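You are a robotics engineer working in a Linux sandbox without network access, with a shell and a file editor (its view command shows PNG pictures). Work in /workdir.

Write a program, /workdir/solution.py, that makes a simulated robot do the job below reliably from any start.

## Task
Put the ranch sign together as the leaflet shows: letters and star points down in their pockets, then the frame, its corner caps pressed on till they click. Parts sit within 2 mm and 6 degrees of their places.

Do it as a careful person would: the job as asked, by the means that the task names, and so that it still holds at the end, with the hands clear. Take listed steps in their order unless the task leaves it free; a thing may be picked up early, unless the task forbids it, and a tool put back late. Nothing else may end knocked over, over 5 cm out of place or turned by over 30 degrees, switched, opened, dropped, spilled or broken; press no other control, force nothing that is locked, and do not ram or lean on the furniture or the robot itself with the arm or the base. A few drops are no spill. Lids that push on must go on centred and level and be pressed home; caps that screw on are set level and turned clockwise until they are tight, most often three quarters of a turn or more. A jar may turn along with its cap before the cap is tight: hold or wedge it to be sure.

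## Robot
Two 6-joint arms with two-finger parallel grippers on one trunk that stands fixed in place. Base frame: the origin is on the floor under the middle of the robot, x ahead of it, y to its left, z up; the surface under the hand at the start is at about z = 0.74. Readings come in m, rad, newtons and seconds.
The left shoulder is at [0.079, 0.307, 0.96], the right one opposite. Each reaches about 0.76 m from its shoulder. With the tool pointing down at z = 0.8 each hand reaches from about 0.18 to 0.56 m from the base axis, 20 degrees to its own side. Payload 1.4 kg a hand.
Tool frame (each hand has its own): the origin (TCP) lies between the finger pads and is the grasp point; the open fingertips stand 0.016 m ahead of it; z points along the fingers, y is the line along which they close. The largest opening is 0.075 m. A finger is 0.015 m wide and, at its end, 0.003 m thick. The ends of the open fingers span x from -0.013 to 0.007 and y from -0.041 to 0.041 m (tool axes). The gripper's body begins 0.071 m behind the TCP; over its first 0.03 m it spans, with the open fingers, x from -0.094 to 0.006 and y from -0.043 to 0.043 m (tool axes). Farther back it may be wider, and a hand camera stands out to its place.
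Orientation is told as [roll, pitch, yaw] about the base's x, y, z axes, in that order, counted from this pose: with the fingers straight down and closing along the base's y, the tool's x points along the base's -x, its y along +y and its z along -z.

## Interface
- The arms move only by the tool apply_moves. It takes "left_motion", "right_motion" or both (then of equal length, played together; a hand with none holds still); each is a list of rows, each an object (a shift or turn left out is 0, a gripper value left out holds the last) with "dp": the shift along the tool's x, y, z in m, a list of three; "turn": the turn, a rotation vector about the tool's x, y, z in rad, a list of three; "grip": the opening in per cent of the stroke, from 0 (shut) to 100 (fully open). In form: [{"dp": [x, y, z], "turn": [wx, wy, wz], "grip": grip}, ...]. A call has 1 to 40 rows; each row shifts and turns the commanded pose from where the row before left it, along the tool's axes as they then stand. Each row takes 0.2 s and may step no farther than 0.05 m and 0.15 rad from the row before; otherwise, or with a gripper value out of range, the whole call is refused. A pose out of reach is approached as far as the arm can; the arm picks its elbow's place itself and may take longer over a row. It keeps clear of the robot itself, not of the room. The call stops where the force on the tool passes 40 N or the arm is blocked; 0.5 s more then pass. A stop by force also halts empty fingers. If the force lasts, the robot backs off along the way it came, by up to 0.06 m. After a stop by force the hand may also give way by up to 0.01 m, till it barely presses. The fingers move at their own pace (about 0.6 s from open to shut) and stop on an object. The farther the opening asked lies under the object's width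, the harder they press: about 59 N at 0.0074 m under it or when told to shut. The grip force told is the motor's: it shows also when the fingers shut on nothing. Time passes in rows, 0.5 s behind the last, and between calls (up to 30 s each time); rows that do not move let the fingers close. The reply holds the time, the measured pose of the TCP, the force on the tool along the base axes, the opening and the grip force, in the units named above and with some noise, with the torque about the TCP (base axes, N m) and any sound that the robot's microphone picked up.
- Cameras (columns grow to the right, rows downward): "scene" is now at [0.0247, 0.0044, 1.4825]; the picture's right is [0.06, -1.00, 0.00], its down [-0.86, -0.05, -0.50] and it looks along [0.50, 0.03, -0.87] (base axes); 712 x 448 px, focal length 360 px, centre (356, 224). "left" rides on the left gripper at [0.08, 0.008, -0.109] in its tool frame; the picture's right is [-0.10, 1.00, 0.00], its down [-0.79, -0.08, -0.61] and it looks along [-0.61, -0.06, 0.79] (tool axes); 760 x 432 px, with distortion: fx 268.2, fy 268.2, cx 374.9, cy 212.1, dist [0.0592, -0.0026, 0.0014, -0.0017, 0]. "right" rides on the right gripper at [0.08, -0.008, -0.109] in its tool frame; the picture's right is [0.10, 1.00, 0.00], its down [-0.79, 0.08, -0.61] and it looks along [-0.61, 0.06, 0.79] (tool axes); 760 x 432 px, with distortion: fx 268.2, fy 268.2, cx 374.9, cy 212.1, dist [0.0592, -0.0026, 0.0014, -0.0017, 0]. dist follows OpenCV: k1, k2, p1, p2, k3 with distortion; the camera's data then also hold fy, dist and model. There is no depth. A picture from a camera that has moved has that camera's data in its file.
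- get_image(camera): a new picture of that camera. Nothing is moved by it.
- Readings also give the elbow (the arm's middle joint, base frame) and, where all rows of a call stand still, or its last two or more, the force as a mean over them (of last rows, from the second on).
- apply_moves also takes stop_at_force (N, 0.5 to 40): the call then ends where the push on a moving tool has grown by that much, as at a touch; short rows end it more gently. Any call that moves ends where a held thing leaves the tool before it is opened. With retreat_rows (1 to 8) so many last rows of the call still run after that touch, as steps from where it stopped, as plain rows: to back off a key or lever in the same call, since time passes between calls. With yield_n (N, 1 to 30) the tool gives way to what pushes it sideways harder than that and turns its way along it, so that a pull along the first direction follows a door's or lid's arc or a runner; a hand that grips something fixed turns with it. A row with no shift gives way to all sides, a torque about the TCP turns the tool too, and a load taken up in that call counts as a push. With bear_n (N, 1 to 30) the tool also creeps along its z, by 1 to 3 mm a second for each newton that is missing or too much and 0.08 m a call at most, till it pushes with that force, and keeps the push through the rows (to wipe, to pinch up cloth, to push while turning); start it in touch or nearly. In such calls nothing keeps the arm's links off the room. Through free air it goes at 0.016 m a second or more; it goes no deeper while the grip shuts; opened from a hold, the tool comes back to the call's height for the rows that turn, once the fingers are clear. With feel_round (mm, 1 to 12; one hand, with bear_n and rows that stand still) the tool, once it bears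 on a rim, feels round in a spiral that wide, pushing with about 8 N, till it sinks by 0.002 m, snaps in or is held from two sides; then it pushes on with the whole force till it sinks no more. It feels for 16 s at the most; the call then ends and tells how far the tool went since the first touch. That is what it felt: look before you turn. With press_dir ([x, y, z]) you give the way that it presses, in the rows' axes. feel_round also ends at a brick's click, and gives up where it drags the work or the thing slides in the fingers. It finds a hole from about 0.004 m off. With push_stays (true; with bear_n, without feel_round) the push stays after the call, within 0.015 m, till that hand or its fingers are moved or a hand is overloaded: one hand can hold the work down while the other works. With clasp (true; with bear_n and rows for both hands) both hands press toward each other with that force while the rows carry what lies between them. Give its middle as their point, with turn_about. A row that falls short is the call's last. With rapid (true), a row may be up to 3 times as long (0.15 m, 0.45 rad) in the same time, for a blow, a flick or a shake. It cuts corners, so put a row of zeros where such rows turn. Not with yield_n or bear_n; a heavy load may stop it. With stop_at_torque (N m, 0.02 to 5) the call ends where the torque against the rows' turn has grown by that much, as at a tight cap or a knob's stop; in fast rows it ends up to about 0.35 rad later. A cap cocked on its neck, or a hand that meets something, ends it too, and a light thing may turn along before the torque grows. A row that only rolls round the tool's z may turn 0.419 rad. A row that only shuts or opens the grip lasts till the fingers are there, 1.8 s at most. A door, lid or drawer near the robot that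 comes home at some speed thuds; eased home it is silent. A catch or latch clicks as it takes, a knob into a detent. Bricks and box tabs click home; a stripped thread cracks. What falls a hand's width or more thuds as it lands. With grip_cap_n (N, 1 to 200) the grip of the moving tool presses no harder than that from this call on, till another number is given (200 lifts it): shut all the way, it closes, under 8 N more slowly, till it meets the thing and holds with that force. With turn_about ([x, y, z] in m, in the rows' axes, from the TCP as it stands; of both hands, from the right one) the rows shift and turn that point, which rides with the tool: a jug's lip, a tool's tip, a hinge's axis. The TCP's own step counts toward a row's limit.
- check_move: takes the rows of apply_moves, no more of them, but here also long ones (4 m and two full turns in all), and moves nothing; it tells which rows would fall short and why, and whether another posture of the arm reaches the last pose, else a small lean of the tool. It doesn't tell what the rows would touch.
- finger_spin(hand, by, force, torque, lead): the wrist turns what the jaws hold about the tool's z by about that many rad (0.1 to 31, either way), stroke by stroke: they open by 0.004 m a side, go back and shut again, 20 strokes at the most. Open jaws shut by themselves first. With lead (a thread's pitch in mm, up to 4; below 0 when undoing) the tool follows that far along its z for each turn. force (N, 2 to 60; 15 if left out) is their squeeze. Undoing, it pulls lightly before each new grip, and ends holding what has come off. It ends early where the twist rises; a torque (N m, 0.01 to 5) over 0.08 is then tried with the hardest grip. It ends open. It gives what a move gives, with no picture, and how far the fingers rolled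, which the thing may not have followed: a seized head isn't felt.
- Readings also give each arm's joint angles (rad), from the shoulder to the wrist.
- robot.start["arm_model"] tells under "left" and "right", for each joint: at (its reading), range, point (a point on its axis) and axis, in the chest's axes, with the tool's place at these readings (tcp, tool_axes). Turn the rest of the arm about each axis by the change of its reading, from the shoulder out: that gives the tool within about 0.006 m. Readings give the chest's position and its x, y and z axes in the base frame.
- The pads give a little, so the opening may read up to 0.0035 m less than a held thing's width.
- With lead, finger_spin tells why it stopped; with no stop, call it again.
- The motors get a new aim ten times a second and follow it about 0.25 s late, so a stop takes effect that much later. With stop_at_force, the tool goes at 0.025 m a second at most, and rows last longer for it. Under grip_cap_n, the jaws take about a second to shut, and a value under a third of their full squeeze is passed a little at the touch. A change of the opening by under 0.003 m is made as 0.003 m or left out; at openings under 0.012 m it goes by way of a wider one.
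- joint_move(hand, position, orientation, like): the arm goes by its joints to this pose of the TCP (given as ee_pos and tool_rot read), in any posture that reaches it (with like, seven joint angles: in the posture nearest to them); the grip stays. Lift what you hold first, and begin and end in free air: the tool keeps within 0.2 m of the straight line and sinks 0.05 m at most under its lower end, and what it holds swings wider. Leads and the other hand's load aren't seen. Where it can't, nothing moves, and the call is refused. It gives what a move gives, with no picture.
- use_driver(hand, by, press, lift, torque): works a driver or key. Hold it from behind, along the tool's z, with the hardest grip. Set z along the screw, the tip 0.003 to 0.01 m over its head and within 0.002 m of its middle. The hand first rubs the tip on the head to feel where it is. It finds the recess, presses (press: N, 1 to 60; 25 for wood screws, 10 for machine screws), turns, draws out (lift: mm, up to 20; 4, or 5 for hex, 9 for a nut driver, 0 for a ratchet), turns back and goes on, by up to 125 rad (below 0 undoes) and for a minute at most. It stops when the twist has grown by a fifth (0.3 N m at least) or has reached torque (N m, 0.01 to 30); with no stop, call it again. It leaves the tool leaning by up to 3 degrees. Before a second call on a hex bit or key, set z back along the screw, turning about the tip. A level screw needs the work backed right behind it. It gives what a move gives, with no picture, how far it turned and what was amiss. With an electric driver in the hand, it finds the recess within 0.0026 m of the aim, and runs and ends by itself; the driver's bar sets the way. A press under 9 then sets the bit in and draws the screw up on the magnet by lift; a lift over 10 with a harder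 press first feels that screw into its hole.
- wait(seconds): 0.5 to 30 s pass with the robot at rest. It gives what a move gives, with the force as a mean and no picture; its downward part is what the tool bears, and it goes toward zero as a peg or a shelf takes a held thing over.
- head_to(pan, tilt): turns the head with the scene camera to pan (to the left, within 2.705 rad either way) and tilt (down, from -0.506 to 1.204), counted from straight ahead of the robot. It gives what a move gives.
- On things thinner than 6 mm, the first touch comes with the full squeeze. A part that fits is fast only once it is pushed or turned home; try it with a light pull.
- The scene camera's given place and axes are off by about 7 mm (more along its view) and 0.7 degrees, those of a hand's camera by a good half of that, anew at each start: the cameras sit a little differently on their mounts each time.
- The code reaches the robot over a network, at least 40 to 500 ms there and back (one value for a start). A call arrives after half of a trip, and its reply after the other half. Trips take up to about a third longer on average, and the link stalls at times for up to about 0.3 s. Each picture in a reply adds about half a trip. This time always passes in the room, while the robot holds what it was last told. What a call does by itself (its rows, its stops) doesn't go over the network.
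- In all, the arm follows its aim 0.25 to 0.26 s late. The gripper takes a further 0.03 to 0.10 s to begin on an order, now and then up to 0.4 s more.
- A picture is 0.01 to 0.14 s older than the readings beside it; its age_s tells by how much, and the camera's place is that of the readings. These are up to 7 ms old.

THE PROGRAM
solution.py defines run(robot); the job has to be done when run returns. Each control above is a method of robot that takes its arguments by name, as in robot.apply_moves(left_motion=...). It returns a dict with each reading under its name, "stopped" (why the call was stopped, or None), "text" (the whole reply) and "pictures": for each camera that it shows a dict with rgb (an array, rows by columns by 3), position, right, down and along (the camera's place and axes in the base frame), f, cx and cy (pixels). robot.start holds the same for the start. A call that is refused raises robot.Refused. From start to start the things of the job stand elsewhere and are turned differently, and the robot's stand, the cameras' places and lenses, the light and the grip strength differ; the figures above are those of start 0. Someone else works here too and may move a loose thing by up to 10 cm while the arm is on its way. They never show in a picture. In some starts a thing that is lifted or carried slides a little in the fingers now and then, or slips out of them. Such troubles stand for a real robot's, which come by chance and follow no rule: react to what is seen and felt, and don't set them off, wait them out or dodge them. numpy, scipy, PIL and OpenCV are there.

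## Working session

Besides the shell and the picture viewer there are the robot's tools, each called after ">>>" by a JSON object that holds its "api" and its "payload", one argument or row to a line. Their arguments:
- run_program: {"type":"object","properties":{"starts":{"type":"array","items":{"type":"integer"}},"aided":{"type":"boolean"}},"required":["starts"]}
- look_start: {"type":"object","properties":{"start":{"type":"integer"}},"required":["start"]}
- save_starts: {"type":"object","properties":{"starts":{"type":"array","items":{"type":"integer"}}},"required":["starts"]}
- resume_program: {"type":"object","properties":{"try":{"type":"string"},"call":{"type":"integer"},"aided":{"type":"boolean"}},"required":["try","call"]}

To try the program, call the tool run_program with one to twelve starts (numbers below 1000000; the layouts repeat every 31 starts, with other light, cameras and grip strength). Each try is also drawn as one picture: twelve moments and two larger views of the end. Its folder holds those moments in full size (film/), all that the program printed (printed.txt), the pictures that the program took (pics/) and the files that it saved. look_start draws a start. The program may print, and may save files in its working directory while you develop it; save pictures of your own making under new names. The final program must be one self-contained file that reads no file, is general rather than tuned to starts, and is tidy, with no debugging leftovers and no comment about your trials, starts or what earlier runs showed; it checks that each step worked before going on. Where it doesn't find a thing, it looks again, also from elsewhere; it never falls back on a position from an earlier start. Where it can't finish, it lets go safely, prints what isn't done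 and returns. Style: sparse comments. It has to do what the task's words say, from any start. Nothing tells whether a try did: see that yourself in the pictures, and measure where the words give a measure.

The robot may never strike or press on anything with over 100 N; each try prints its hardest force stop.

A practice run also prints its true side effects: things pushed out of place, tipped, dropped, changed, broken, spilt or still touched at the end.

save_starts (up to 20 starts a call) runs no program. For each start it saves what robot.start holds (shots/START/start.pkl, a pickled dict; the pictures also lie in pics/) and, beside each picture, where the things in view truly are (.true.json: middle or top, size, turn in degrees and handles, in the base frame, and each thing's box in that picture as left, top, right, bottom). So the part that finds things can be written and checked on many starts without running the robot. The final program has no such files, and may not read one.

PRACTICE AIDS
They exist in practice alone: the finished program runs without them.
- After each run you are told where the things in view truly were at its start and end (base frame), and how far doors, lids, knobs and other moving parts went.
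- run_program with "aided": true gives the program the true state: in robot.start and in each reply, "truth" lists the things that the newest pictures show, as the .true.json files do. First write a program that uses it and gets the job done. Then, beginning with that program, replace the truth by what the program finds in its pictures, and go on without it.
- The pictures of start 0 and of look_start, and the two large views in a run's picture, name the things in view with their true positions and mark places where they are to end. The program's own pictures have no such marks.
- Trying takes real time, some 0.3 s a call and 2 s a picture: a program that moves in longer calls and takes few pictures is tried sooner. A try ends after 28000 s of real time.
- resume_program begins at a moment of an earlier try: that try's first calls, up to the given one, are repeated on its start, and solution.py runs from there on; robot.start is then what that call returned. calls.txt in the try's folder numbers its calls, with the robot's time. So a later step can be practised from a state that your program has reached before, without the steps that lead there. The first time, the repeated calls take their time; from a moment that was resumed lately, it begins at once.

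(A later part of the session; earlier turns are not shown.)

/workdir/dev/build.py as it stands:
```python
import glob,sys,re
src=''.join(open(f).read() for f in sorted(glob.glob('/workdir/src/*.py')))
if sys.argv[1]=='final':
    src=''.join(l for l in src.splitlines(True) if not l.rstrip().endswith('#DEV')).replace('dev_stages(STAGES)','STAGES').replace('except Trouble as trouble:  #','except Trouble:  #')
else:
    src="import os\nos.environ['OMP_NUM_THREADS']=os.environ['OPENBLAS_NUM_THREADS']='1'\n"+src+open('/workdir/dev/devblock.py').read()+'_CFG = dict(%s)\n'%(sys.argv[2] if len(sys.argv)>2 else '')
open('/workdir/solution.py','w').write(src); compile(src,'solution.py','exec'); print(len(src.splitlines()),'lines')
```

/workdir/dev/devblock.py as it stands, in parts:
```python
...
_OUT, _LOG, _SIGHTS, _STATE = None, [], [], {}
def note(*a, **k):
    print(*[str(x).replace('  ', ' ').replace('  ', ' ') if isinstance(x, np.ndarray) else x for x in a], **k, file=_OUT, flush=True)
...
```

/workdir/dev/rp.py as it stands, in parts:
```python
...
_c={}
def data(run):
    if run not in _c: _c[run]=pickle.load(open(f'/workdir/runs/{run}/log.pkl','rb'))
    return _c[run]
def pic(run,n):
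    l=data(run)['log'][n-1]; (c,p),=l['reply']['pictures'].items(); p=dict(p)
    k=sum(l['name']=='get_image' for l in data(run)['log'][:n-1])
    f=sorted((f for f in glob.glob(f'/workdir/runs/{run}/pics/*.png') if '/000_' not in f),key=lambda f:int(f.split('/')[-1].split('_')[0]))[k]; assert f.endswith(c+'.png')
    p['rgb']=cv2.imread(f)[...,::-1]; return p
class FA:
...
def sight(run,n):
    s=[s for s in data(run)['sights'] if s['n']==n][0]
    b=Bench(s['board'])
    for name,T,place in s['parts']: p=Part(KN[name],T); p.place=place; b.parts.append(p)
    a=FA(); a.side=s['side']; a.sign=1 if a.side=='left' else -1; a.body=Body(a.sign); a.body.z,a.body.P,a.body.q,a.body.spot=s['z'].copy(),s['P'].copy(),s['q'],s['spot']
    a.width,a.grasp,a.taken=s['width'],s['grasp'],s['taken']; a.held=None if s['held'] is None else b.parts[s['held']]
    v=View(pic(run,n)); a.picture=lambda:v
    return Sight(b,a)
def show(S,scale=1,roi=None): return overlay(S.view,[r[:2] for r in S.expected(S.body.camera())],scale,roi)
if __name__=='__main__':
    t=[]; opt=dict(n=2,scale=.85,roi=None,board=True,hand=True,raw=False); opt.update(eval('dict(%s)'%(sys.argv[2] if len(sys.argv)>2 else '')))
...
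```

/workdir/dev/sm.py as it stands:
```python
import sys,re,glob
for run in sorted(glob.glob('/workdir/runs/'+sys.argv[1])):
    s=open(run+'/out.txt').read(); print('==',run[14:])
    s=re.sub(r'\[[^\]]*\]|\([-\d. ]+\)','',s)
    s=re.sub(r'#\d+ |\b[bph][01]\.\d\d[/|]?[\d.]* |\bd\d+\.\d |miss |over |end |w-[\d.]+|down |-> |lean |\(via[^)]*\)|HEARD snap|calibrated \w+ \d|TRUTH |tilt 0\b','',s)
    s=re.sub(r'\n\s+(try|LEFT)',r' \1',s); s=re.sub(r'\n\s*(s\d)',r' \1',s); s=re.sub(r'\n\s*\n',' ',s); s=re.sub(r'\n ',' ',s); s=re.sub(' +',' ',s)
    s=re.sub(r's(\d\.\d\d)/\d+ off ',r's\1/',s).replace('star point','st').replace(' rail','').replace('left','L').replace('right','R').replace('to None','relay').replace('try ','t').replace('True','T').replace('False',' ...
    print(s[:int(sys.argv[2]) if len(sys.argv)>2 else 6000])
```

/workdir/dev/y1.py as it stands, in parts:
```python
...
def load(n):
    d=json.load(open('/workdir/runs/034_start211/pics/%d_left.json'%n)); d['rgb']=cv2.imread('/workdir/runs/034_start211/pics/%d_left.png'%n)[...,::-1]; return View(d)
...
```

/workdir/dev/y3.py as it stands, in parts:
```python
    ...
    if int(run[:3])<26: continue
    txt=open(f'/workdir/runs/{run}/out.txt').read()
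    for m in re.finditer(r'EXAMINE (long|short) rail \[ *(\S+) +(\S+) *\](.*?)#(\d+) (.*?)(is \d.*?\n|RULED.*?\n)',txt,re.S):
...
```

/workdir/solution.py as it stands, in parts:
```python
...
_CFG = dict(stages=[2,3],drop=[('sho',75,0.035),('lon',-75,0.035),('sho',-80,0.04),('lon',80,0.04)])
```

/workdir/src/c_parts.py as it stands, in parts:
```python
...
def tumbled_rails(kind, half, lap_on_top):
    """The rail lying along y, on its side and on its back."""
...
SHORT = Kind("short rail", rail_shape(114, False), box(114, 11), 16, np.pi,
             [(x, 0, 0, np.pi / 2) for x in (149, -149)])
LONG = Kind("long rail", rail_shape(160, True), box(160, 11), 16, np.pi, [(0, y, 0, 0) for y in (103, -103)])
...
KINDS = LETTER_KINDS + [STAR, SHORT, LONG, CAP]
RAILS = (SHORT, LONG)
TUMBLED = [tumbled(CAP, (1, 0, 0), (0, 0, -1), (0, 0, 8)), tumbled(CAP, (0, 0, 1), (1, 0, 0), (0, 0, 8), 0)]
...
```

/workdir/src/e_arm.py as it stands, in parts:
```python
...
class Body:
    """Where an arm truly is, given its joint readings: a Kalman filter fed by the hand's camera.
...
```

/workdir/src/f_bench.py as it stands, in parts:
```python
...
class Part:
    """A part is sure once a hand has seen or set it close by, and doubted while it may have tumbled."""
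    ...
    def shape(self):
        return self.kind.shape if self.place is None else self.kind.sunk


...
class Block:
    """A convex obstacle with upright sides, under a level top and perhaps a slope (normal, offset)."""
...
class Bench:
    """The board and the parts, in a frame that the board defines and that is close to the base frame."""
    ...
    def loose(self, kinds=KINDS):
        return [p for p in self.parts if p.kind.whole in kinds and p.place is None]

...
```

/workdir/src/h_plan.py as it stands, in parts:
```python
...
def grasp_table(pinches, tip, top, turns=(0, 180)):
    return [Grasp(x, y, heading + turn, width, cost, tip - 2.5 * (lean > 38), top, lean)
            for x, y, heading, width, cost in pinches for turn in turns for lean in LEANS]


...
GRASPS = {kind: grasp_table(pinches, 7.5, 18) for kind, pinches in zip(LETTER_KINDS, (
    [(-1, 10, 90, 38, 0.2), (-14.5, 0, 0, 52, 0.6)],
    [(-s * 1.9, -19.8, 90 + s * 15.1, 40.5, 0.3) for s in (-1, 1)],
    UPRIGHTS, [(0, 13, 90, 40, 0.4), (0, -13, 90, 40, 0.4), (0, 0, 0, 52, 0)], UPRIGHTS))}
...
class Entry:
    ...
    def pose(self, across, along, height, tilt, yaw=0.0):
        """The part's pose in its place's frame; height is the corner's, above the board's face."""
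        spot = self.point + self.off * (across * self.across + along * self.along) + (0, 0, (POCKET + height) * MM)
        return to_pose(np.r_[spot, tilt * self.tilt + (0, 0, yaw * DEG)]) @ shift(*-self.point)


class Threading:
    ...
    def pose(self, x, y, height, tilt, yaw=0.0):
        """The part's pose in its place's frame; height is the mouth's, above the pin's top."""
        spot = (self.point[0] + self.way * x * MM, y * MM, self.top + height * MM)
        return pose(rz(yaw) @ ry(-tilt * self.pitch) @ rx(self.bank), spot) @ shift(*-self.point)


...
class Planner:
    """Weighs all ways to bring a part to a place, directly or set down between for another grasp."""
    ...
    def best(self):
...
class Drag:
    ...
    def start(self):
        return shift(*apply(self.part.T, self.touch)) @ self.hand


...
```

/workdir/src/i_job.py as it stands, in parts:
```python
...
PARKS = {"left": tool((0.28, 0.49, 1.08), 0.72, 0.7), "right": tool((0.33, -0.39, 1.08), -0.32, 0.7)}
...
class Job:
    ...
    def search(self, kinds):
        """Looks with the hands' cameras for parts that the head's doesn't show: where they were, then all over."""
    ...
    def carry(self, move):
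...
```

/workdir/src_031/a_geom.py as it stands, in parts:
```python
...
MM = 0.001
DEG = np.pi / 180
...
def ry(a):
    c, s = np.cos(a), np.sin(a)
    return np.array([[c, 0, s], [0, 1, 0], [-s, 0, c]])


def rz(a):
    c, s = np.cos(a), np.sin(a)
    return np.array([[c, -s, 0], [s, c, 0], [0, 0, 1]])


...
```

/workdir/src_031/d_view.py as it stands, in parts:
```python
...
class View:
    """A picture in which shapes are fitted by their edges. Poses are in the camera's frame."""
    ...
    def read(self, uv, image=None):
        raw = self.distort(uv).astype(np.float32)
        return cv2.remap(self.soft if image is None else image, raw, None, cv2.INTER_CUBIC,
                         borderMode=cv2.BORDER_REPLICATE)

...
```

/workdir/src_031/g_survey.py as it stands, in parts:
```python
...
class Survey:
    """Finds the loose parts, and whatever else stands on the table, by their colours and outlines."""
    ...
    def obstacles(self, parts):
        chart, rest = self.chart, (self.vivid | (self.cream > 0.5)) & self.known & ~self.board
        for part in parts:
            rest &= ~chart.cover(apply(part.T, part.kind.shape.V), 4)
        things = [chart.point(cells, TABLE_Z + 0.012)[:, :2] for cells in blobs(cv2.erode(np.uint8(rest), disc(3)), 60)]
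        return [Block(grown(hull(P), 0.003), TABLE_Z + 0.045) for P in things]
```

```bash
cd /workdir; grep -c "STOP.*left the tool" runs/0[1-3]*/out.txt | grep -v ":0"; ls runs | wc -l; sed -n 1,22p runs/036_start13/out.txt | cut -c1-330 | sed 's/np.float64//g'
```

```text
runs/013_start0/out.txt:1
runs/013_start4/out.txt:1
runs/014_start0/out.txt:2
runs/014_start19/out.txt:1
runs/014_start4/out.txt:1
runs/015_start44/out.txt:1
runs/016_start42/out.txt:1
runs/021_start74/out.txt:1
runs/026_start45/out.txt:1
runs/027_start47/out.txt:1
runs/027_start53/out.txt:2
runs/028_start53/out.txt:1
runs/033_start139/out.txt:1
runs/036_start13/out.txt:1
109
look [0.392 0.047] 18 4 True []
5 short rail left lean 0 to 1 #6 b0.90/1065 d14.1 #8 b0.90/1315 d1.6 #10 b0.94/917 d1.5 #12 b0.90/1045 d1.6 calibrated left 4
#14 b0.88/989 d2.0 p0.98/407 [ 5.1 0.4 -0. ] over [-0.9 -1.8 -0.5] #17 p0.83/319 [ 0.1 0.1 -0. ] miss [-1.1 -0.3 -0.1] w-0.3 w-0.9 
NO DROP SPOT
  try 0 STOP stopped in row 10 (left hand): the held thing left the tool; the commanded pose is now the measured one

TROUBLE stopped in row 10 (left hand): the held thing left the tool; the commanded pose is now the measured one
look [0.392 0.047] 18 3 True [('short rail', 0.84, True)]
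43 EXAMINE short rail [0.382 0.249] #26 b0.79/970 d1.4 r [((0.72), 8), ((0.54), 0), ((0.36), 7), ((0.29), 7)] lean 0.57 0 is 8 TRUTH z0.748 tilt 180
49 short rail left lean 10 to None #28 b0.88/1189 d0.3 r [((0.74), 8), ((0.66), 0), ((0.18), 7), ((0.17), 7)] lean 0.68 2 #30 b0.87/1096 d0.3 p0.95/373 [-1.6 -1.8 -0.1] over [ 0.9 0.2 -0.1] #33 p0.86/367 [-0.2 -0.1 0.1] miss [ 0.8 -1.2 -0.7] w-0.6 w-0.9 
(via 21 0 ) #38 b0.00/0 down [ 1.9 0.8 -1.1 -0.2 -0.5 0.4]
look [0.392 0.047] 18 3 True [('short rail', 0.71, True)]
92 short rail left lean -15 to 1 #48 b0.88/451 d0.9 p0.99/332 [4.1 1.7 0. ] over [ 0.3 -0. -0.2] #51 p0.88/302 [-0.1 0.1 -0. ] miss [-1.5 -0.5 -0.7] w-0.3 w-0.6 
NO DROP SPOT
  try 0 #56 b0.96/1259 d1.3 h0.66|0.67 [-0.2 -0. 0.4 -0.2 -0.2 -0.4] (-6.0 0.9 -0.7) S(3.4 1.4 -3.8) (1.6 1.0 -8.5) (1.3 0.9 -9.8) (0.3 0.8 -22.1) end [0.3 1.1 1. 0.1 0.8 0.2] HOME
#65 b0.80/1044 d1.4 s0.92/304 rise -1.1   LEFT True TRUTH z0.766 tilt 0
139 EXAMINE short rail [ 0.456 -0.349] #67 b0.00/0 r [((0.57), 8), ((0.39), 0), ((0.38), 7), ((0.33), 7)] lean 0.39 2 is 8 TRUTH z0.748 tilt 180
144 short rail right lean 0 to None #70 b0.79/999 d6.6 #72 b0.78/1150 d3.0 #74 b0.83/954 d1.8 #76 b0.79/1073 d1.9 calibrated right 4
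#78 b0.92/289 d2.2 r [((0.85), 8), ((0.58), 0), ((0.31), 7), ((-0.04), 7)] lean 0.65 8 #80 b0.93/293 d0.6 p0.64/471 [-8.2 3. -0.9] over [-1.4 -1.3 -1.5] #83 p0.80/265 [-0. 0. -0.1] miss [-2.4 -1.4 -2.7] miss [-1.6 -0.1 -0. ] w-0.6 w-0.9 
#89 b0.00/0 down [-0.3 -3.1 -2.4 -0.8 -0.2 -0.1]
look [0.392 0.047] 18 3 True [('cap', 0.87, True), ('short rail', 0.73, True)]
208 EXAMINE short rail [ 0.486 -0.352] #99 b0.90/138 d1.7 r [((0.81), 8), ((0.56), 0), ((0.24), 7), ((0.22), 7)] lean 0.58 6 is 8 TRUTH z0.748 tilt 180
```

View /workdir/runs/036_start13/film.png

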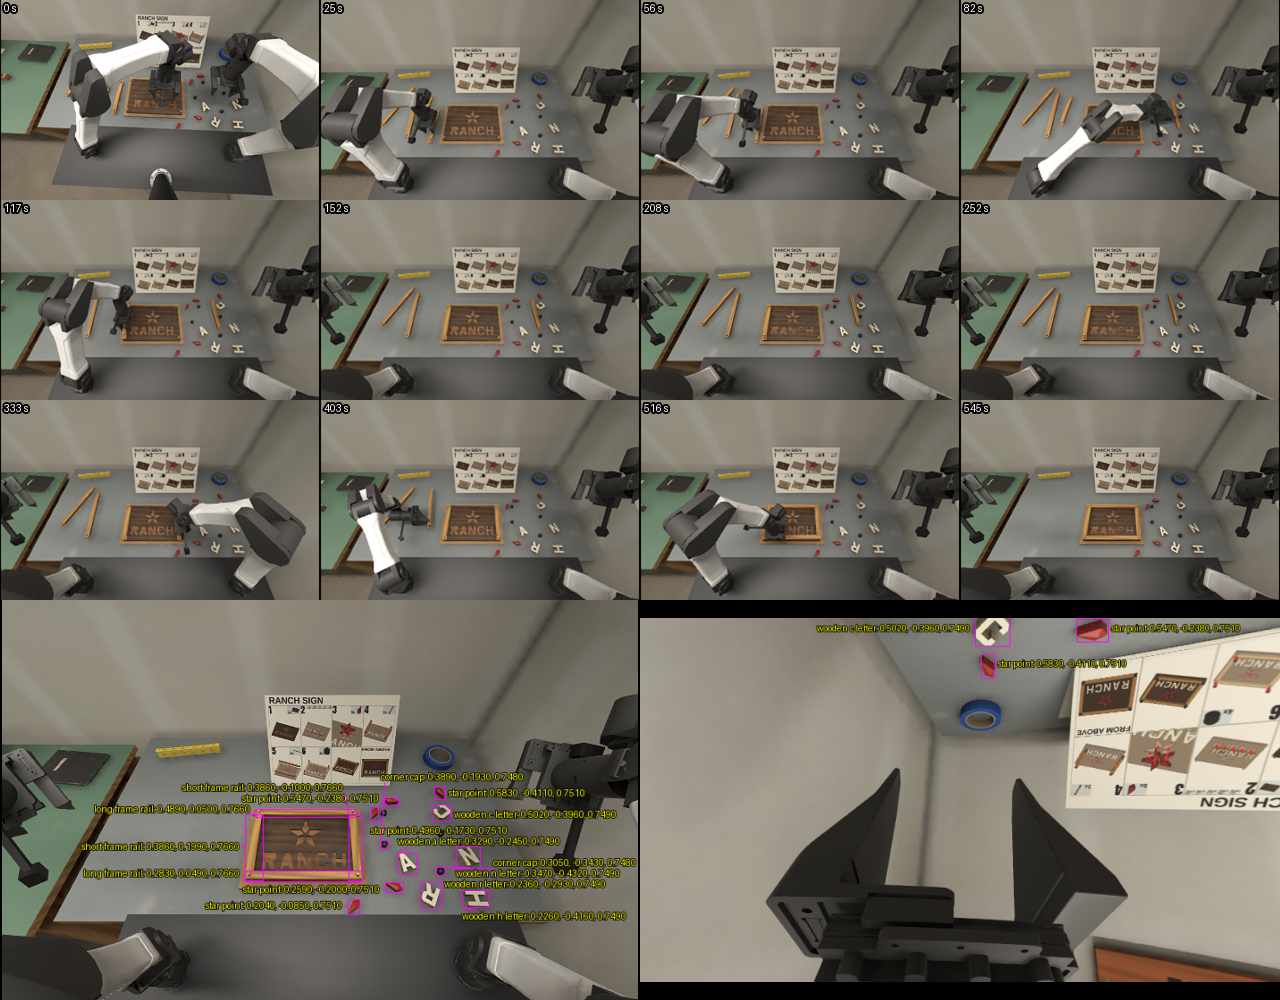

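```bash
cd /workdir/dev; cat > y4.py <<'E'
import glob,pickle,re,numpy as np
for f in sorted(glob.glob('/workdir/runs/0[1-3]*/out.txt')):
    s=open(f).read()
    if 'left the tool' not in s and 'left the fingers' not in s: continue
    D=pickle.load(open(f[:-7]+'log.pkl','rb')); L=D['log'] if isinstance(D,dict) else D
    heads=[(m.start(),m[0]) for m in re.finditer(r'^\d+ (?!EXAM)\w.*?to \w+',s,re.M)]
    stops=[m.start() for m in re.finditer(r'STOP.*left the tool',s)]
    ks=[k for k,l in enumerate(L) if 'left the tool' in str(l['reply'].get('stopped'))]
    for pos,k in zip(stops,ks):
        h=[t for p,t in heads if p<pos][-1:]
        ctx=s[:pos].split('\n')[-1][-50:]
        def tr(l): return l['reply'].get('truth') or []
        nxt=[l for l in L[k:] if l['name']=='get_image' and l['args']['camera']=='scene'][:1]
        odd=[(t['name'],t['tilt'],round(t['centre'][2],3)) for l in nxt for t in tr(l) if t.get('tilt',0)>8]
        side='left' if 'left_motion' in L[k]['args'] else 'right'
        print(f[14:-8],h,'|',ctx,'|',L[k]['reply']['stopped'][11:17],len(L[k]['args'][side+'_motion']),np.round(L[k]['reply'][side+'_ee_pos'],2),odd,L[k]['reply'].get('heard'))
E
python y4.py | cut -c1-260; for r in /workdir/runs/0{21,26,27,31,35}*; do echo -n "$(basename $r):$(grep -o SLID $r/out.txt | wc -l) "; done
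```

```text
013_start0 ['298 cap left lean 41 to 0'] |  | row 8  23 [0.5  0.23 0.82] [] None
013_start4 ['251 cap right lean 0 to 1'] |  | row 14 19 [ 0.39 -0.18  0.83] [] None
014_start0 ['332 cap left lean 0 to 0'] |  | row 9  13 [0.3  0.12 0.82] [] None
014_start0 ['416 cap right lean 0 to 1'] |  | row 10 21 [ 0.36 -0.15  0.83] [] None
014_start19 ['186 cap right lean 0 to 1'] |  | row 9  18 [ 0.5  -0.19  0.85] [] None
014_start4 ['302 cap right lean 0 to 1'] |  | row 15 20 [ 0.39 -0.17  0.81] [] None
015_start44 ['443 star point right lean 28 to 1'] | 05 p0.50/132 [-0. 0.1 -0.1] miss [-0.9 -0.3 -0.2]  | row 1  1 [ 0.4  -0.06  0.79] [] None
016_start42 ['5 star point left lean 0 to 1'] |   try 0  | row 24 39 [0.43 0.03 0.83] [('star point', 90, 0.766)] None
021_start74 ['420 short rail right lean 0 to 0'] |   try 0  | row 11 19 [0.29 0.   0.83] [('short frame rail', 15, 0.767)] None
026_start45 ['466 short rail left lean 0 to 1'] |   try 0  | row 5  11 [0.36 0.27 0.82] [] None
027_start47 ['606 long rail left lean 0 to 1'] |   try 0  | row 5  20 [0.35 0.48 0.82] [] None
027_start53 ['149 N right lean 20 to 0'] |   try 1  | row 5  19 [ 0.45 -0.2   0.82] [] None
027_start53 ['284 star point left lean -30 to 1'] |   try 0  | row 15 16 [0.42 0.17 0.8 ] [] None
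028_start53 [] |  | row 5  6 [0.32 0.3  0.82] [] None
033_start139 ['652 star point left lean 35 to None'] | .46/72 [ 0.1 -0.3 -0.7] miss [ 0. -0.4 0.9] w-3.9  | row 1  1 [ 0.57 -0.04  0.77] [('star point', 154, 0.749)] None
036_start13 ['5 short rail left lean 0 to 1'] |   try 0  | row 10 10 [0.31 0.19 0.82] [('short frame rail', 180, 0.748)] None
021_start62:0 021_start64:0 021_start69:0 021_start74:0 021_start81:0 021_start90:0 026_start32:0 026_start36:0 026_start39:0 026_start40:0 026_start41:0 026_start45:0 027_start46:1 027_start47:2 027_start51:0 027_start52:2 027_start53:2 027_start54:1 031_start193:2 031_start56:1 031_start58:1 031_start61:3 031_start67:2 031_start82:1 035_start211:0 035_start25:2 
```

```bash
cd /workdir/dev; sed -n 22,40p ../runs/036_start13/out.txt | cut -c1-300 | sed 's/np.float64//g'; python - <<'E'
from rp import *
L=data('036_start13')['log']
for k in list(range(36,47))+list(range(87,99))+list(range(112,124)):
    l=L[k-1]; r=l['reply']; side='left' if k<60 else 'right'
    t=[t for t in r.get('truth',[]) if 'short' in t['name'] and t['centre'][1]<-.2]
    print(k,l['name'],len(l['args'].get(side+'_motion',[])),np.round(r[side+'_ee_pos'],3),np.round(r[side+'_tool_rot'],2),r[side+'_gripper_width'],[(np.round(x['centre'],3),x['tilt']) for x in t])
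E
python rp.py "[('036_start13',[38,89])]" "board=False,hand=False"
```

```text
208 EXAMINE short rail [ 0.486 -0.352] #99 b0.90/138 d1.7 r [((0.81), 8), ((0.56), 0), ((0.24), 7), ((0.22), 7)] lean 0.58 6 is 8 TRUTH z0.748 tilt 180
213 short rail right lean 20 to None #101 b0.89/237 d1.0 r [((0.73), 8), ((0.53), 0), ((0.14), 7), ((-0.02), 7)] lean 0.59 5 #103 b0.92/234 d0.2 p0.81/316 [ 1.5 -3.3 0. ] over [-1.3 -2.2 -1.3] #106 p0.79/351 [-0.3 -0.2 0.1] miss [-1.9 -2.5 -1.4] miss [0. 0.5 0
#112 b0.00/0 down [-0.6 0.4 -1.1 -0.3 -0.2 -0.3]
look [0.392 0.047] 18 3 True [('cap', 0.88, True), ('short rail', 0.68, True)]
252 EXAMINE short rail [ 0.494 -0.341] #122 b0.93/161 d1.0 r [((0.73), 7), ((0.3), 7), ((0.3), 0), ((0.2), 8)] lean 0.33 4 is 7 TRUTH z0.751 tilt 90
257 short rail right lean 0 to None #124 b0.92/274 d0.6 r [((0.61), 7), ((0.2), 7), ((0.12), 0), ((0.06), 8)] lean 0.41 12 #126 b0.94/274 d0.2 p0.81/358 [ 1.2 -1.4 0.1] over [-1.6 -1.8 -1.5] #129 p0.67/321 [ 0.1 -0.1 -0. ] miss [-1.8 -1.9 -2. ] miss [-1.1 1. -
#136 b0.00/0 down [-0.8 -0.5 -1.5 -0.6 -0.2 -0.1]
look [0.392 0.047] 18 3 True [('cap', 0.88, True), ('short rail', 0.73, True)]
297 EXAMINE short rail [ 0.487 -0.332] #146 b0.91/232 d0.8 r [((0.86), 0), ((0.49), 8), ((0.2), 7), ((0.14), 7)] is 0 TRUTH z0.748 tilt 0
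302 short rail right lean 0 to 0 #148 b0.92/282 d1.1 r [((0.86), 0), ((0.57), 8), ((0.21), 7), ((0.19), 7)] #150 b0.92/273 d0.5 p0.96/400 [-1.9 -0.4 0.1] over [-2.4 -1.3 -1.8] #153 p0.66/243 [ 0.1 0.2 -0. ] miss [-2. -1.6 -1.8] miss [-2.7 0.5 -1.3] miss [-1.1 
  try 0 (resync [ 0.5 -6.6 2.1 1.7 0.1 1.2] )
#161 b0.81/1118 d1.4 h0.63|0.70 SLID [-5.1 0.1 7. 1.1 11.6 0. ]  [ 0. 0. -0. 0. 0. 0.] (-4.3 0.1 -1.2) S(4.0 0.9 -1.7) (1.9 -0.6 -11.2) (1.1 0.6 -9.0) (0.8 0.8 -22.9) end [0.8 0.8 0.7 0.2 0.5 0.1] HOME
#170 b0.70/1208 d2.1 s0.86/337 rise -0.3   LEFT True TRUTH z0.766 tilt 0
#172 b0.54/685 d4.6 s0.48/299 rise 0.6 inspected short rail 1 1
#174 b0.71/541 d2.9 s0.57/484 rise -0.2 inspected short rail 1 1
#176 b0.80/1100 d2.8 s0.92/488 rise 0.1 inspected short rail 1 1
#178 b0.79/1222 d2.6 s0.95/447 rise 0.1 inspected short rail 1 1
look [0.392 0.047] 18 3 True [('cap', 0.87, True)]
380 long rail left lean 0 to 0 #183 b0.97/517 d0.8 p0.99/357 [-0.9 2.6 0.5] over [1.6 0.9 0.8] #186 p0.76/238 [0.1 0.5 0.1] miss [ 1.6 -0.5 1.8] miss [-1.3 0.1 -0.3] w0.0 w-0.6 
36 apply_moves 1 [0.308 0.245 0.766] [-0.03 -0.2   0.07] 0.0211 []
37 apply_moves 26 [ 0.37  -0.32   0.782] [-1.12 -0.07  0.16] 0.0211 [(array([ 0.447, -0.326,  0.754]), 120)]Traceback (most recent call last):
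  File "<stdin>", line 6, in <module>
KeyError: 'left_ee_pos'
```

View /workdir/view/a.png

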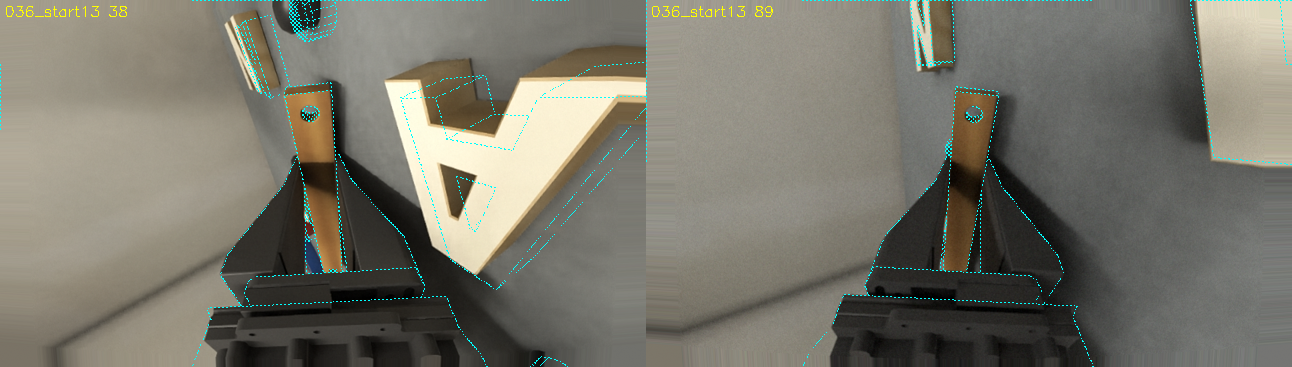

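```bash
cd /workdir/dev; python - <<'E'
from rp import *
L=data('036_start13')['log']
for k in list(range(37,47))+list(range(88,98))+list(range(111,121))+list(range(135,145)):
    l=L[k-1]; r=l['reply']; side='left' if k<60 else 'right'
    if side+'_ee_pos' not in r: continue
    t=[t for t in r.get('truth',[]) if 'short' in t['name'] and t['centre'][1]<-.2]
    print(k,l['name'],len(l['args'].get(side+'_motion',[])),np.round(r[side+'_ee_pos'],3),np.round(r[side+'_tool_rot'],2),r[side+'_gripper_width'],[(list(np.round(x['centre'],3).tolist()),x['tilt']) for x in t])
E
```

```text
37 apply_moves 26 [ 0.37  -0.32   0.782] [-1.12 -0.07  0.16] 0.0211 [([0.447, -0.326, 0.754], 120)]
39 apply_moves 8 [ 0.372 -0.325  0.779] [-1.14 -0.06  0.16] 0.0211 [([0.449, -0.333, 0.753], 118)]
40 apply_moves 2 [ 0.372 -0.325  0.781] [-1.15 -0.07  0.16] 0.0211 [([0.449, -0.333, 0.754], 118)]
41 apply_moves 1 [ 0.372 -0.327  0.785] [-1.16 -0.07  0.16] 0.0301 [([0.45, -0.346, 0.748], 180)]
42 apply_moves 12 [ 0.372 -0.296  0.783] [-1.16 -0.08  0.16] 0.0298 [([0.45, -0.346, 0.748], 180)]
43 apply_moves 6 [ 0.37  -0.298  0.831] [-1.16 -0.08  0.16] 0.0301 [([0.45, -0.346, 0.748], 180)]
44 apply_moves 37 [0.27  0.498 1.089] [-0.04 -0.74  0.76] 0.0301 [([0.45, -0.346, 0.748], 180)]
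45 head_to 0 [0.27  0.498 1.089] [-0.04 -0.74  0.76] 0.0301 [([0.45, -0.346, 0.748], 180)]
88 apply_moves 19 [ 0.418 -0.322  0.776] [-1.11  0.07  0.01] 0.0211 [([0.479, -0.343, 0.759], 118)]
90 apply_moves 8 [ 0.418 -0.321  0.769] [-1.11  0.06  0.01] 0.0208 [([0.48, -0.342, 0.753], 118)]
91 apply_moves 2 [ 0.419 -0.322  0.769] [-1.12  0.06  0.01] 0.0208 [([0.48, -0.342, 0.753], 118)]
92 apply_moves 1 [ 0.421 -0.323  0.772] [-1.12  0.05  0.02] 0.0298 [([0.481, -0.35, 0.748], 180)]
93 apply_moves 11 [ 0.421 -0.294  0.774] [-1.14  0.05  0.02] 0.0295 [([0.481, -0.35, 0.748], 180)]
94 apply_moves 6 [ 0.42  -0.297  0.818] [-1.14  0.06  0.01] 0.0298 [([0.481, -0.35, 0.748], 180)]
95 apply_moves 17 [ 0.32  -0.388  1.08 ] [-0.06 -0.68 -0.28] 0.0298 [([0.481, -0.35, 0.748], 180)]
96 head_to 0 [ 0.32  -0.388  1.08 ] [-0.06 -0.68 -0.28] 0.0298 [([0.481, -0.35, 0.748], 180)]
111 apply_moves 20 [ 0.414 -0.32   0.773] [-1.13 -0.08  0.32] 0.0208 [([0.48, -0.342, 0.757], 118)]
113 apply_moves 8 [ 0.418 -0.319  0.766] [-1.14 -0.1   0.33] 0.0208 [([0.486, -0.341, 0.753], 118)]
114 apply_moves 2 [ 0.418 -0.32   0.767] [-1.15 -0.11  0.32] 0.0208 [([0.485, -0.341, 0.753], 118)]
115 apply_moves 1 [ 0.418 -0.32   0.768] [-1.15 -0.1   0.33] 0.0298 [([0.485, -0.34, 0.753], 108)]
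116 apply_moves 11 [ 0.416 -0.292  0.769] [-1.16 -0.08  0.33] 0.0298 [([0.485, -0.337, 0.751], 90)]
117 apply_moves 6 [ 0.415 -0.295  0.812] [-1.16 -0.08  0.32] 0.0298 [([0.485, -0.337, 0.751], 90)]
118 apply_moves 15 [ 0.32  -0.389  1.079] [-0.06 -0.68 -0.28] 0.0298 [([0.485, -0.337, 0.751], 90)]
119 head_to 0 [ 0.32  -0.389  1.079] [-0.06 -0.68 -0.28] 0.0298 [([0.485, -0.337, 0.751], 90)]
135 apply_moves 11 [ 0.418 -0.322  0.773] [-1.11  0.07  0.02] 0.0149 [([0.479, -0.339, 0.758], 28)]
137 apply_moves 8 [ 0.421 -0.322  0.765] [-1.12  0.06  0.02] 0.0149 [([0.483, -0.338, 0.752], 28)]
138 apply_moves 2 [ 0.421 -0.323  0.766] [-1.12  0.06  0.02] 0.0149 [([0.483, -0.338, 0.752], 28)]
139 apply_moves 1 [ 0.422 -0.323  0.768] [-1.13  0.06  0.02] 0.0239 [([0.483, -0.338, 0.752], 24)]
140 apply_moves 11 [ 0.42  -0.295  0.768] [-1.13  0.06  0.02] 0.0239 [([0.483, -0.333, 0.748], 0)]
141 apply_moves 6 [ 0.418 -0.297  0.813] [-1.14  0.07  0.02] 0.0239 [([0.483, -0.333, 0.748], 0)]
142 apply_moves 17 [ 0.319 -0.387  1.079] [-0.06 -0.67 -0.28] 0.0239 [([0.483, -0.333, 0.748], 0)]
143 head_to 0 [ 0.319 -0.387  1.079] [-0.06 -0.67 -0.28] 0.0239 [([0.483, -0.333, 0.748], 0)]
```

```bash
cd /workdir/dev; cat >> devblock.py <<'E'
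    if _CFG.get('roll'):
        global rolled
        variants, state, fake = list(_CFG['roll']), {}, {}
        for kind, half, top in ((SHORT, 114, True), (LONG, 160, False)):
            fake[kind] = tumbled_rails(kind, half, top)[1]
        advance0, thought, rolled0, let_go0 = Job.advance, Job.lies_as_thought, rolled, Job.let_go
        def rolled(lie):
            if lie not in fake.values(): return rolled0(lie)
            tip, spare, angle, lift = state['v']
            R = ry(-angle * DEG)
            return pose(R, (0.012, 0, lift * MM - (np.vstack([lie.shape.V, (-0.015, 0, (tip - .5) * MM)]) @ R[2]).min()))
        def let_go(job, arm, T, spare):
            part, f = arm.held, arm.held.kind in fake.values()
            let_go0(job, arm, T, state['v'][1] * MM if f else spare)
            near = [t for t in _LOG[-1]['reply'].get('truth', []) if 'rail' in t['name']]
            if f:
                note('ROLLED', state['v'], [t['tilt'] for t in near]); part.kind = [k for k in TUMBLED if k.whole is part.kind.whole][1]; TUMBLED.pop()
        def advance(job, kinds):
            parts = job.bench.loose(kinds)
            if variants and all(p.kind in RAILS and not p.doubted for p in parts):
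                state['v'] = variants.pop(0)
                for part in parts:
                    kind, T = part.kind, part.T
                    part.kind, part.T = fake[kind], T @ pose(rz(-np.pi / 2)); TUMBLED.append(part.kind)
                    GRASPS[part.kind] = grasp_table([(0, y, h, 22, 0) for y, h in part.kind.pinches], state['v'][0], 17, [0])
                    move = Planner(job.bench, job.arms, part, job.sour).best()
                    job.setbacks.clear()
                    if move: return job.carry(move)
                    part.kind, part.T = kind, T; TUMBLED.pop()
            if not variants and all(p.kind in RAILS and not p.doubted for p in parts): raise KeyError('done')
            job.setbacks.clear(); advance0(job, kinds)
        Job.advance, Job.let_go = advance, let_go
        Job.lies_as_thought = lambda job, move: move.part.kind in fake.values() or thought(job, move)
E
python build.py dev "stages=[2],roll=[(11,5,62,0),(11,5,66,0),(9.5,5,62,0)]*2"
```

```text
2358 lines
```

>>> {"api": "run_program", "payload": {
  "starts": [3,8],
  "aided": true
}}

```text
start 3: the program ran to its end; ended at 118 s after 60 calls; force stops 0; side effects: none; picture: runs/037_start3/film.png
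truly, at the start (base frame, m): wooden r letter middle [0.292, -0.487, 0.749], turned 48.0 degrees; wooden a letter middle [0.5, -0.335, 0.749], turned -173.0 degrees; wooden n letter middle [0.287, -0.35, 0.749], turned 87.0 degrees; wooden c letter middle [0.263, -0.093, 0.749], turned -55.0 degrees; wooden h letter middle [0.399, -0.21, 0.749], turned 86.0 degrees; star point middle [0.365, -0.398, 0.751], turned 55.0 degrees; star point middle [0.278, -0.263, 0.751], turned 104.0 degrees; star point middle [0.708, -0.373, 0.751], turned -14.0 degrees; star point middle [0.566, -0.458, 0.751], turned 102.0 degrees; star point middle [0.425, -0.441, 0.751], turned 174.0 degrees; short frame rail middle [0.367, 0.231, 0.748], turned 168.0 degrees; long frame rail middle [0.506, 0.359, 0.748], turned 8.0 degrees; short frame rail middle [0.42, 0.293, 0.748], turned 1.0 degrees; long frame rail middle [0.441, 0.489, 0.748], turned -160.0 degrees; corner cap middle [0.48, -0.402, 0.748], turned -107.0 degrees; corner cap middle [0.507, -0.215, 0.748], turned 90.0 degrees
truly, at the end (base frame, m): wooden r letter middle [0.292, -0.487, 0.749], turned 48.0 degrees; wooden a letter middle [0.5, -0.335, 0.749], turned -173.0 degrees; wooden n letter middle [0.287, -0.35, 0.749], turned 87.0 degrees; wooden c letter middle [0.263, -0.093, 0.749], turned -55.0 degrees; wooden h letter middle [0.399, -0.21, 0.749], turned 86.0 degrees; star point middle [0.365, -0.398, 0.751], turned 55.0 degrees; star point middle [0.278, -0.263, 0.751], turned 104.0 degrees; star point middle [0.708, -0.373, 0.751], turned -14.0 degrees; star point middle [0.566, -0.458, 0.751], turned 102.0 degrees; star point middle [0.425, -0.441, 0.751], turned 174.0 degrees; short frame rail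 middle [0.435, 0.15, 0.766], turned -180.0 degrees; long frame rail middle [0.506, 0.359, 0.748], turned 8.0 degrees; short frame rail middle [0.436, -0.148, 0.766], turned 0.0 degrees; long frame rail middle [0.441, 0.489, 0.748], turned -160.0 degrees; corner cap middle [0.48, -0.402, 0.748], turned -107.0 degrees; corner cap middle [0.507, -0.215, 0.748], turned 90.0 degrees

start 8: the program ran to its end; ended at 137 s after 61 calls; force stops 0; side effects: none; picture: runs/037_start8/film.png
truly, at the start (base frame, m): wooden r letter middle [0.387, -0.248, 0.749], turned 2.0 degrees; wooden a letter middle [0.306, -0.286, 0.749], turned 100.0 degrees; wooden n letter middle [0.515, -0.445, 0.749], turned -68.0 degrees; wooden c letter middle [0.659, -0.28, 0.749], turned 110.0 degrees; wooden h letter middle [0.338, -0.473, 0.749], turned 93.0 degrees; star point middle [0.293, -0.219, 0.751], turned -120.0 degrees; star point middle [0.261, -0.023, 0.751], turned 14.0 degrees; star point middle [0.602, 0.006, 0.751], turned 60.0 degrees; star point middle [0.362, -0.359, 0.751], turned -124.0 degrees; star point middle [0.445, -0.299, 0.751], turned -167.0 degrees; short frame rail middle [0.379, 0.226, 0.748], turned -3.0 degrees; long frame rail middle [0.45, 0.36, 0.748], turned -1.0 degrees; short frame rail middle [0.406, 0.312, 0.748], turned 1.0 degrees; long frame rail middle [0.46, 0.485, 0.748], turned 174.0 degrees; corner cap middle [0.584, -0.326, 0.748], turned -117.0 degrees; corner cap middle [0.591, -0.12, 0.748], turned -128.0 degrees
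truly, at the end (base frame, m): wooden r letter middle [0.387, -0.248, 0.749], turned 2.0 degrees; wooden a letter middle [0.306, -0.286, 0.749], turned 100.0 degrees; wooden n letter middle [0.515, -0.445, 0.749], turned -68.0 degrees; wooden c letter middle [0.659, -0.28, 0.749], turned 110.0 degrees; wooden h letter middle [0.338, -0.473, 0.749], turned 93.0 degrees; star point middle [0.293, -0.219, 0.751], turned -120.0 degrees; star point middle [0.261, -0.023, 0.751], turned 14.0 degrees; star point middle [0.602, 0.006, 0.751], turned 60.0 degrees; star point middle [0.362, -0.359, 0.751], turned -124.0 degrees; star point middle [0.445, -0.299, 0.751], turned -167.0 degrees; short frame rail middle [0.435, 0.149, 0.766], turned 0.0 degrees; long frame rail middle [0.45, 0.36, 0.748], turned -1.0 degrees; short frame rail middle [0.436, -0.15, 0.766], turned 0.0 degrees; long frame rail middle [0.46, 0.485, 0.748], turned 174.0 degrees; corner cap middle [0.584, -0.326, 0.748], turned -117.0 degrees; corner cap middle [0.591, -0.12, 0.748], turned -128.0 degrees
```

```bash
cd /workdir/dev; cat > y5.py <<'E'
from rp import *
from rp import _c
import re
def state(run,word='short rail'):
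    txt=open(f'/workdir/runs/{run}/out.txt').read()
    n=int(re.search(r'^\d+ '+word+r'.*?#(\d+)',txt,re.M|re.S)[1])
    D=data(run); S=sight(run,n); b=S.bench
    k=max(i+1 for i,l in enumerate(D['log'][:n]) if l['name']=='get_image' and l['args']['camera']=='scene')
    keep=b.parts; b.parts=[p for p in keep if p.place is not None]
    sv=Survey(View(pic(run,k)),b,[]); b.parts=keep; b.others=sv.obstacles(keep)
    arms=[]
    for side in PARKS:
        a=FA(); a.side=side; a.sign=1 if side=='left' else -1; a.body=Body(a.sign)
        s=[s for s in D['sights'] if s['side']==side and s['n']<=n]
        if s: a.body.z=s[-1]['z'].copy()
        arms.append(a)
    _c.clear()
    return b,arms
if __name__=='__main__':
    out=[]
    for run in sorted(glob.glob('/workdir/runs/0*/log.pkl')):
        run=run.split('/')[-2]
        if int(run[:3]) in (21,26,27,31):
            try: b,arms=state(run)
            except Exception as e: print(run,'skip',e); continue
            out.append((run,b.board,[((KINDS+TUMBLED).index(p.kind),p.T,p.place) for p in b.parts],[o.__dict__ for o in b.others],b.leaflet and b.leaflet.__dict__,[a.body.z for a in arms]))
    pickle.dump(out,open('states.pkl','wb')); print(len(out))
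E
timeout 500 python y5.py; cat > y6.py <<'E'
from rp import *
def load():
    for run,board,parts,others,leaf,zs in pickle.load(open('states.pkl','rb')):
        b=Bench(board)
        for k,T,place in parts: p=Part((KINDS+TUMBLED)[k],T); p.place=place; b.parts.append(p)
        def blk(d): o=Block.__new__(Block); o.__dict__.update(d); return o
        b.others=[blk(o) for o in others]; b.leaflet=leaf and blk(leaf)
        arms=[]
        for side,z in zip(PARKS,zs):
            a=FA(); a.side=side; a.sign=1 if side=='left' else -1; a.body=Body(a.sign); a.body.z=z; arms.append(a)
        yield run,b,arms
if __name__=='__main__':
  for run,b,arms in load():
    row=[];t0=time.time()
    for p in b.loose(RAILS):
        kind,T=p.kind,p.T; s=''
        for lie in [k for k in TUMBLED if k.whole is kind]:
            for turn in (90,-90)[:1+(lie.period>4)]:
                p.kind,p.T=lie,T@pose(rz(turn*DEG))
                P=Planner(b,arms,p,Counter()); m=P.best()
                s+='+' if m else '-' if np.isfinite(P.taking.min()) else 'x'
        p.kind,p.T=kind,T; row.append(kind.name[0]+s)
    print(run,*row,round(time.time()-t0,1))
E
timeout 500 python y6.py
```

```text
24
021_start62 l+++ l+++ s+++ s+++ 1.2
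021_start64 l+++ l+++ s+++ s+++ 1.1
021_start69 l+++ lxxx s+++ s+++ 0.9
021_start74 l+++ l+++ s+++ s+++ 0.9
021_start81 l+++ s+++ l+++ s+++ 0.8
021_start90 l-++ l+++ s+++ s+++ 1.0
026_start32 s+++ l+++ l+++ s+++ 0.9
026_start36 l+++ l+++ s+++ s+++ 1.1
026_start39 l+++ l+++ s+++ s+++ 1.0
026_start40 l+++ l+++ s+++ s+++ 1.2
026_start41 l+++ l+++ s+++ s+++ 1.0
026_start45 l+++ l+++ s+++ s+++ 1.1
027_start46 s+++ l+++ l+++ s+++ 1.1
027_start47 l+++ s+++ l+++ s+++ 1.1
027_start51 l+++ l+++ s+++ s+++ 1.0
027_start52 l+++ l+++ s--- s+++ 0.9
027_start53 l+++ l+++ s+++ s+++ 1.1
027_start54 l+++ l+++ s+++ s++- 0.5
031_start193 lxxx s+++ l+++ s+++ 0.9
031_start56 l+++ l+++ s+++ s+++ 1.1
031_start58 l+++ s+++ l+++ s+++ 0.9
031_start61 l+++ l+++ s+++ s+++ 1.0
031_start67 s+++ l+++ s+++ l+++ 1.1
031_start82 l+++ s+++ l+++ s+++ 1.1
```

```bash
cd /workdir/dev; grep -n "head_to" ../runs/035_start211/calls.txt | head -5;  python build.py dev "stages=[2],roll=[(11,5,62,0),(11,5,66,0),(9.5,5,62,0)]*3"
```

```text
3:3 3.6 s head_to
133:133 257.3 s head_to
256:256 514.9 s head_to
305:305 619.9 s head_to
353:353 728.2 s head_to
2358 lines
```

>>> {"api": "resume_program", "payload": {
  "try": "035_start211",
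  "call": 255,
  "aided": true
}}

```text
start 211: the program ran to its end; ended at 945 s after 217 calls; force stops 0; side effects: none; picture: runs/038_start211/film.png
truly, at the start (base frame, m): wooden r letter middle [0.484, -0.343, 0.749], turned -73.0 degrees; wooden a letter middle [0.689, -0.205, 0.749], turned -137.0 degrees; wooden n letter middle [0.248, 0.08, 0.749], turned -161.0 degrees; wooden c letter middle [0.357, -0.118, 0.749], turned -33.0 degrees; wooden h letter middle [0.312, -0.269, 0.749], turned 121.0 degrees; star point middle [0.474, -0.089, 0.751], turned -57.0 degrees; star point middle [0.524, -0.172, 0.751], turned -65.0 degrees; star point middle [0.351, -0.382, 0.751], turned -30.0 degrees; star point middle [0.694, -0.343, 0.751], turned 90.0 degrees; star point middle [0.416, -0.221, 0.751], turned 36.0 degrees; short frame rail middle [0.478, 0.408, 0.748], turned 173.0 degrees; long frame rail middle [0.417, 0.492, 0.748], turned -7.0 degrees; short frame rail middle [0.422, 0.666, 0.748], turned -24.0 degrees; long frame rail middle [0.508, 0.555, 0.748], turned 1.0 degrees; corner cap middle [0.588, 0.204, 0.748], turned -62.0 degrees; corner cap middle [0.23, -0.103, 0.748], turned 23.0 degrees
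truly, at the end (base frame, m): wooden r letter middle [0.381, 0.253, 0.762], turned -90.0 degrees; wooden a letter middle [0.381, 0.202, 0.762], turned -90.0 degrees; wooden n letter middle [0.381, 0.151, 0.762], turned -89.0 degrees; wooden c letter middle [0.38, 0.1, 0.762], turned -90.0 degrees; wooden h letter middle [0.38, 0.049, 0.762], turned 90.0 degrees; star point middle [0.473, 0.124, 0.764], turned -162.0 degrees; star point middle [0.441, 0.168, 0.764], turned 55.0 degrees; star point middle [0.441, 0.134, 0.764], turned 126.0 degrees; short frame rail middle [0.413, -0.054, 0.748], turned 0.0 degrees; long frame rail middle [0.417, 0.492, 0.748], turned -7.0 degrees; short frame rail middle [0.422, 0.666, 0.748], turned -24.0 degrees; long frame rail middle [0.508, 0.555, 0.748], turned 1.0 degrees; corner cap middle [0.23, -0.103, 0.748], turned 23.0 degrees; corner cap middle [0.623, -0.163, 0.748], turned -18.0 degrees; corner cap middle [0.576, -0.072, 0.748], turned 129.0 degrees; pocketed backer board middle [0.435, 0.151, 0.761], turned -90.0 degrees
CRASH
```

```bash
cd /workdir/dev; python sm.py '038_*' 5000 | cut -c1-200; grep -o "ROLLED.*" ../runs/038*/out.txt
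```

```text
== 038_start211
look 16 3 T 
517 short L 0 relay ROLLED (11, 5, 62, 0) 
look 16 3 T 
565 EXAMINE short 
r is 0 z0.748 
583 short R 0 relay ROLLED (11, 5, 66, 0) 
look 16 3 T 
617 EXAMINE short r is 0 z0.748 
624 short R 0 relay ROLLED (9.5, 5, 62, 0) 
look 16 3 T 
662 EXAMINE short r is 0 z0.748 
669 short R 0 relay ROLLED (11, 5, 62, 0) 
look 16 3 T 
708 EXAMINE short r is 0 z0.748 
715 short R 0 relay ROLLED (11, 5, 66, 0) 
look 16 3 T 
754 EXAMINE short r is 0 z0.748 
761 short R 0 relay ROLLED (9.5, 5, 62, 0) 
look 16 3 T 
803 EXAMINE short r is 0 z0.748 
810 short R 0 relay ROLLED (11, 5, 62, 0) 
look 16 2 T 
848 EXAMINE short r is 0 z0.748 
855 short R 0 relay ROLLED (11, 5, 66, 0) 
look 16 3 T 
893 EXAMINE short r is 0 z0.748 
900 short R 0 relay ROLLED (9.5, 5, 62, 0) 
look 16 3 T 
938 EXAMINE short r is 0 z0.748 
Traceback (most recent call last): File "solution.py", line 2276, in run try: _run(Logged(robot)) ~~~~^^^^^^^^^^^^^^^ File "solution.py", line 2231, in run Job(robot).run() ~~~~~~~~~~~~~~^^ File "solu
KeyError: 'done' real 669 cpu 22 clock 945.0

ROLLED (11, 5, 62, 0) [0, 0, 0, 0]
ROLLED (11, 5, 66, 0) [0, 0, 0, 0]
ROLLED (9.5, 5, 62, 0) [0, 0, 0, 0]
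ROLLED (11, 5, 62, 0) [0, 0, 0, 0]
ROLLED (11, 5, 66, 0) [0, 0, 0, 0]
ROLLED (9.5, 5, 62, 0) [0, 0, 0, 0]
ROLLED (11, 5, 62, 0) [0, 0, 0, 0]
ROLLED (11, 5, 66, 0) [0, 0, 0, 0]
ROLLED (9.5, 5, 62, 0) [0, 0, 0, 0]
```

```bash
cd /workdir/dev; cat > y7.py <<'E'
from rp import *
L=data(sys.argv[1])['log']
rows=[]
for k,l in enumerate(L):
    r=l['reply']
    if l['name']!='apply_moves': continue
    side='left' if 'left_motion' in l['args'] else 'right'
    if abs(r[side+'_tool_rot'][0])<.85 or r[side+'_ee_pos'][2]>.8: continue
    t=[t for t in r.get('truth',[]) if 'rail' in t['name'] and t['centre'][1]<.1]
    print(k+1,len(l['args'].get(side+'_motion',[])),np.round(r[side+'_ee_pos'],3),np.round(r[side+'_tool_rot'],2),r[side+'_gripper_width'],[(list(np.round(x['centre'],3).tolist()),x['tilt']) for x in t])
E
python y7.py 038_start211 | head -24
```

```text
21 26 [ 0.401 -0.134  0.785] [ 1.12 -0.04 -1.76] 0.021 [([0.419, -0.189, 0.759], 63)]
23 8 [ 0.403 -0.138  0.776] [ 1.13 -0.05 -1.77] 0.021 [([0.42, -0.193, 0.753], 63)]
24 2 [ 0.404 -0.137  0.778] [ 1.13 -0.05 -1.77] 0.021 [([0.421, -0.193, 0.753], 63)]
25 1 [ 0.404 -0.137  0.78 ] [ 1.14 -0.06 -1.76] 0.026 [([0.431, -0.195, 0.748], 0)]
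26 11 [ 0.373 -0.132  0.778] [ 1.13 -0.05 -1.76] 0.026 [([0.431, -0.195, 0.748], 0)]
50 25 [ 0.349 -0.087  0.77 ] [1.15 0.02 0.01] 0.021 [([0.413, -0.069, 0.762], 65)]
52 8 [ 0.352 -0.084  0.76 ] [1.16 0.01 0.01] 0.021 [([0.418, -0.067, 0.753], 66)]
53 2 [ 0.353 -0.084  0.76 ] [1.16 0.01 0.01] 0.021 [([0.418, -0.067, 0.753], 66)]
54 1 [ 0.353 -0.083  0.763] [1.18 0.01 0.01] 0.026 [([0.418, -0.057, 0.748], 0)]
55 11 [ 0.352 -0.115  0.762] [1.17 0.01 0.01] 0.0259 [([0.418, -0.057, 0.748], 0)]
72 19 [ 0.346 -0.084  0.77 ] [1.08 0.02 0.01] 0.021 [([0.41, -0.068, 0.763], 61)]
74 8 [ 0.35  -0.083  0.76 ] [1.09 0.02 0.01] 0.021 [([0.414, -0.067, 0.753], 62)]
75 2 [ 0.349 -0.082  0.761] [1.09 0.02 0.01] 0.021 [([0.414, -0.067, 0.753], 62)]
76 1 [ 0.35  -0.082  0.763] [1.1  0.01 0.02] 0.026 [([0.414, -0.057, 0.748], 0)]
77 11 [ 0.352 -0.111  0.762] [1.1  0.   0.01] 0.0259 [([0.414, -0.057, 0.748], 0)]
94 19 [ 0.349 -0.085  0.771] [1.08 0.01 0.01] 0.021 [([0.411, -0.067, 0.763], 61)]
96 8 [ 0.352 -0.085  0.762] [1.09 0.02 0.  ] 0.021 [([0.415, -0.067, 0.753], 61)]
97 2 [ 0.352 -0.085  0.762] [1.09 0.01 0.01] 0.021 [([0.415, -0.067, 0.753], 61)]
98 1 [ 0.352 -0.084  0.763] [1.1  0.01 0.01] 0.026 [([0.415, -0.056, 0.748], 0)]
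99 10 [ 0.353 -0.114  0.762] [1.09 0.   0.01] 0.026 [([0.415, -0.056, 0.748], 0)]
116 20 [ 0.349 -0.086  0.769] [1.15 0.01 0.01] 0.021 [([0.412, -0.068, 0.762], 65)]
118 8 [ 0.352 -0.084  0.76 ] [1.16 0.02 0.01] 0.021 [([0.416, -0.066, 0.753], 66)]
119 2 [ 0.352 -0.084  0.761] [1.16 0.02 0.01] 0.021 [([0.416, -0.066, 0.753], 66)]
120 1 [ 0.353 -0.083  0.763] [1.18 0.01 0.02] 0.026 [([0.416, -0.055, 0.748], 0)]
```

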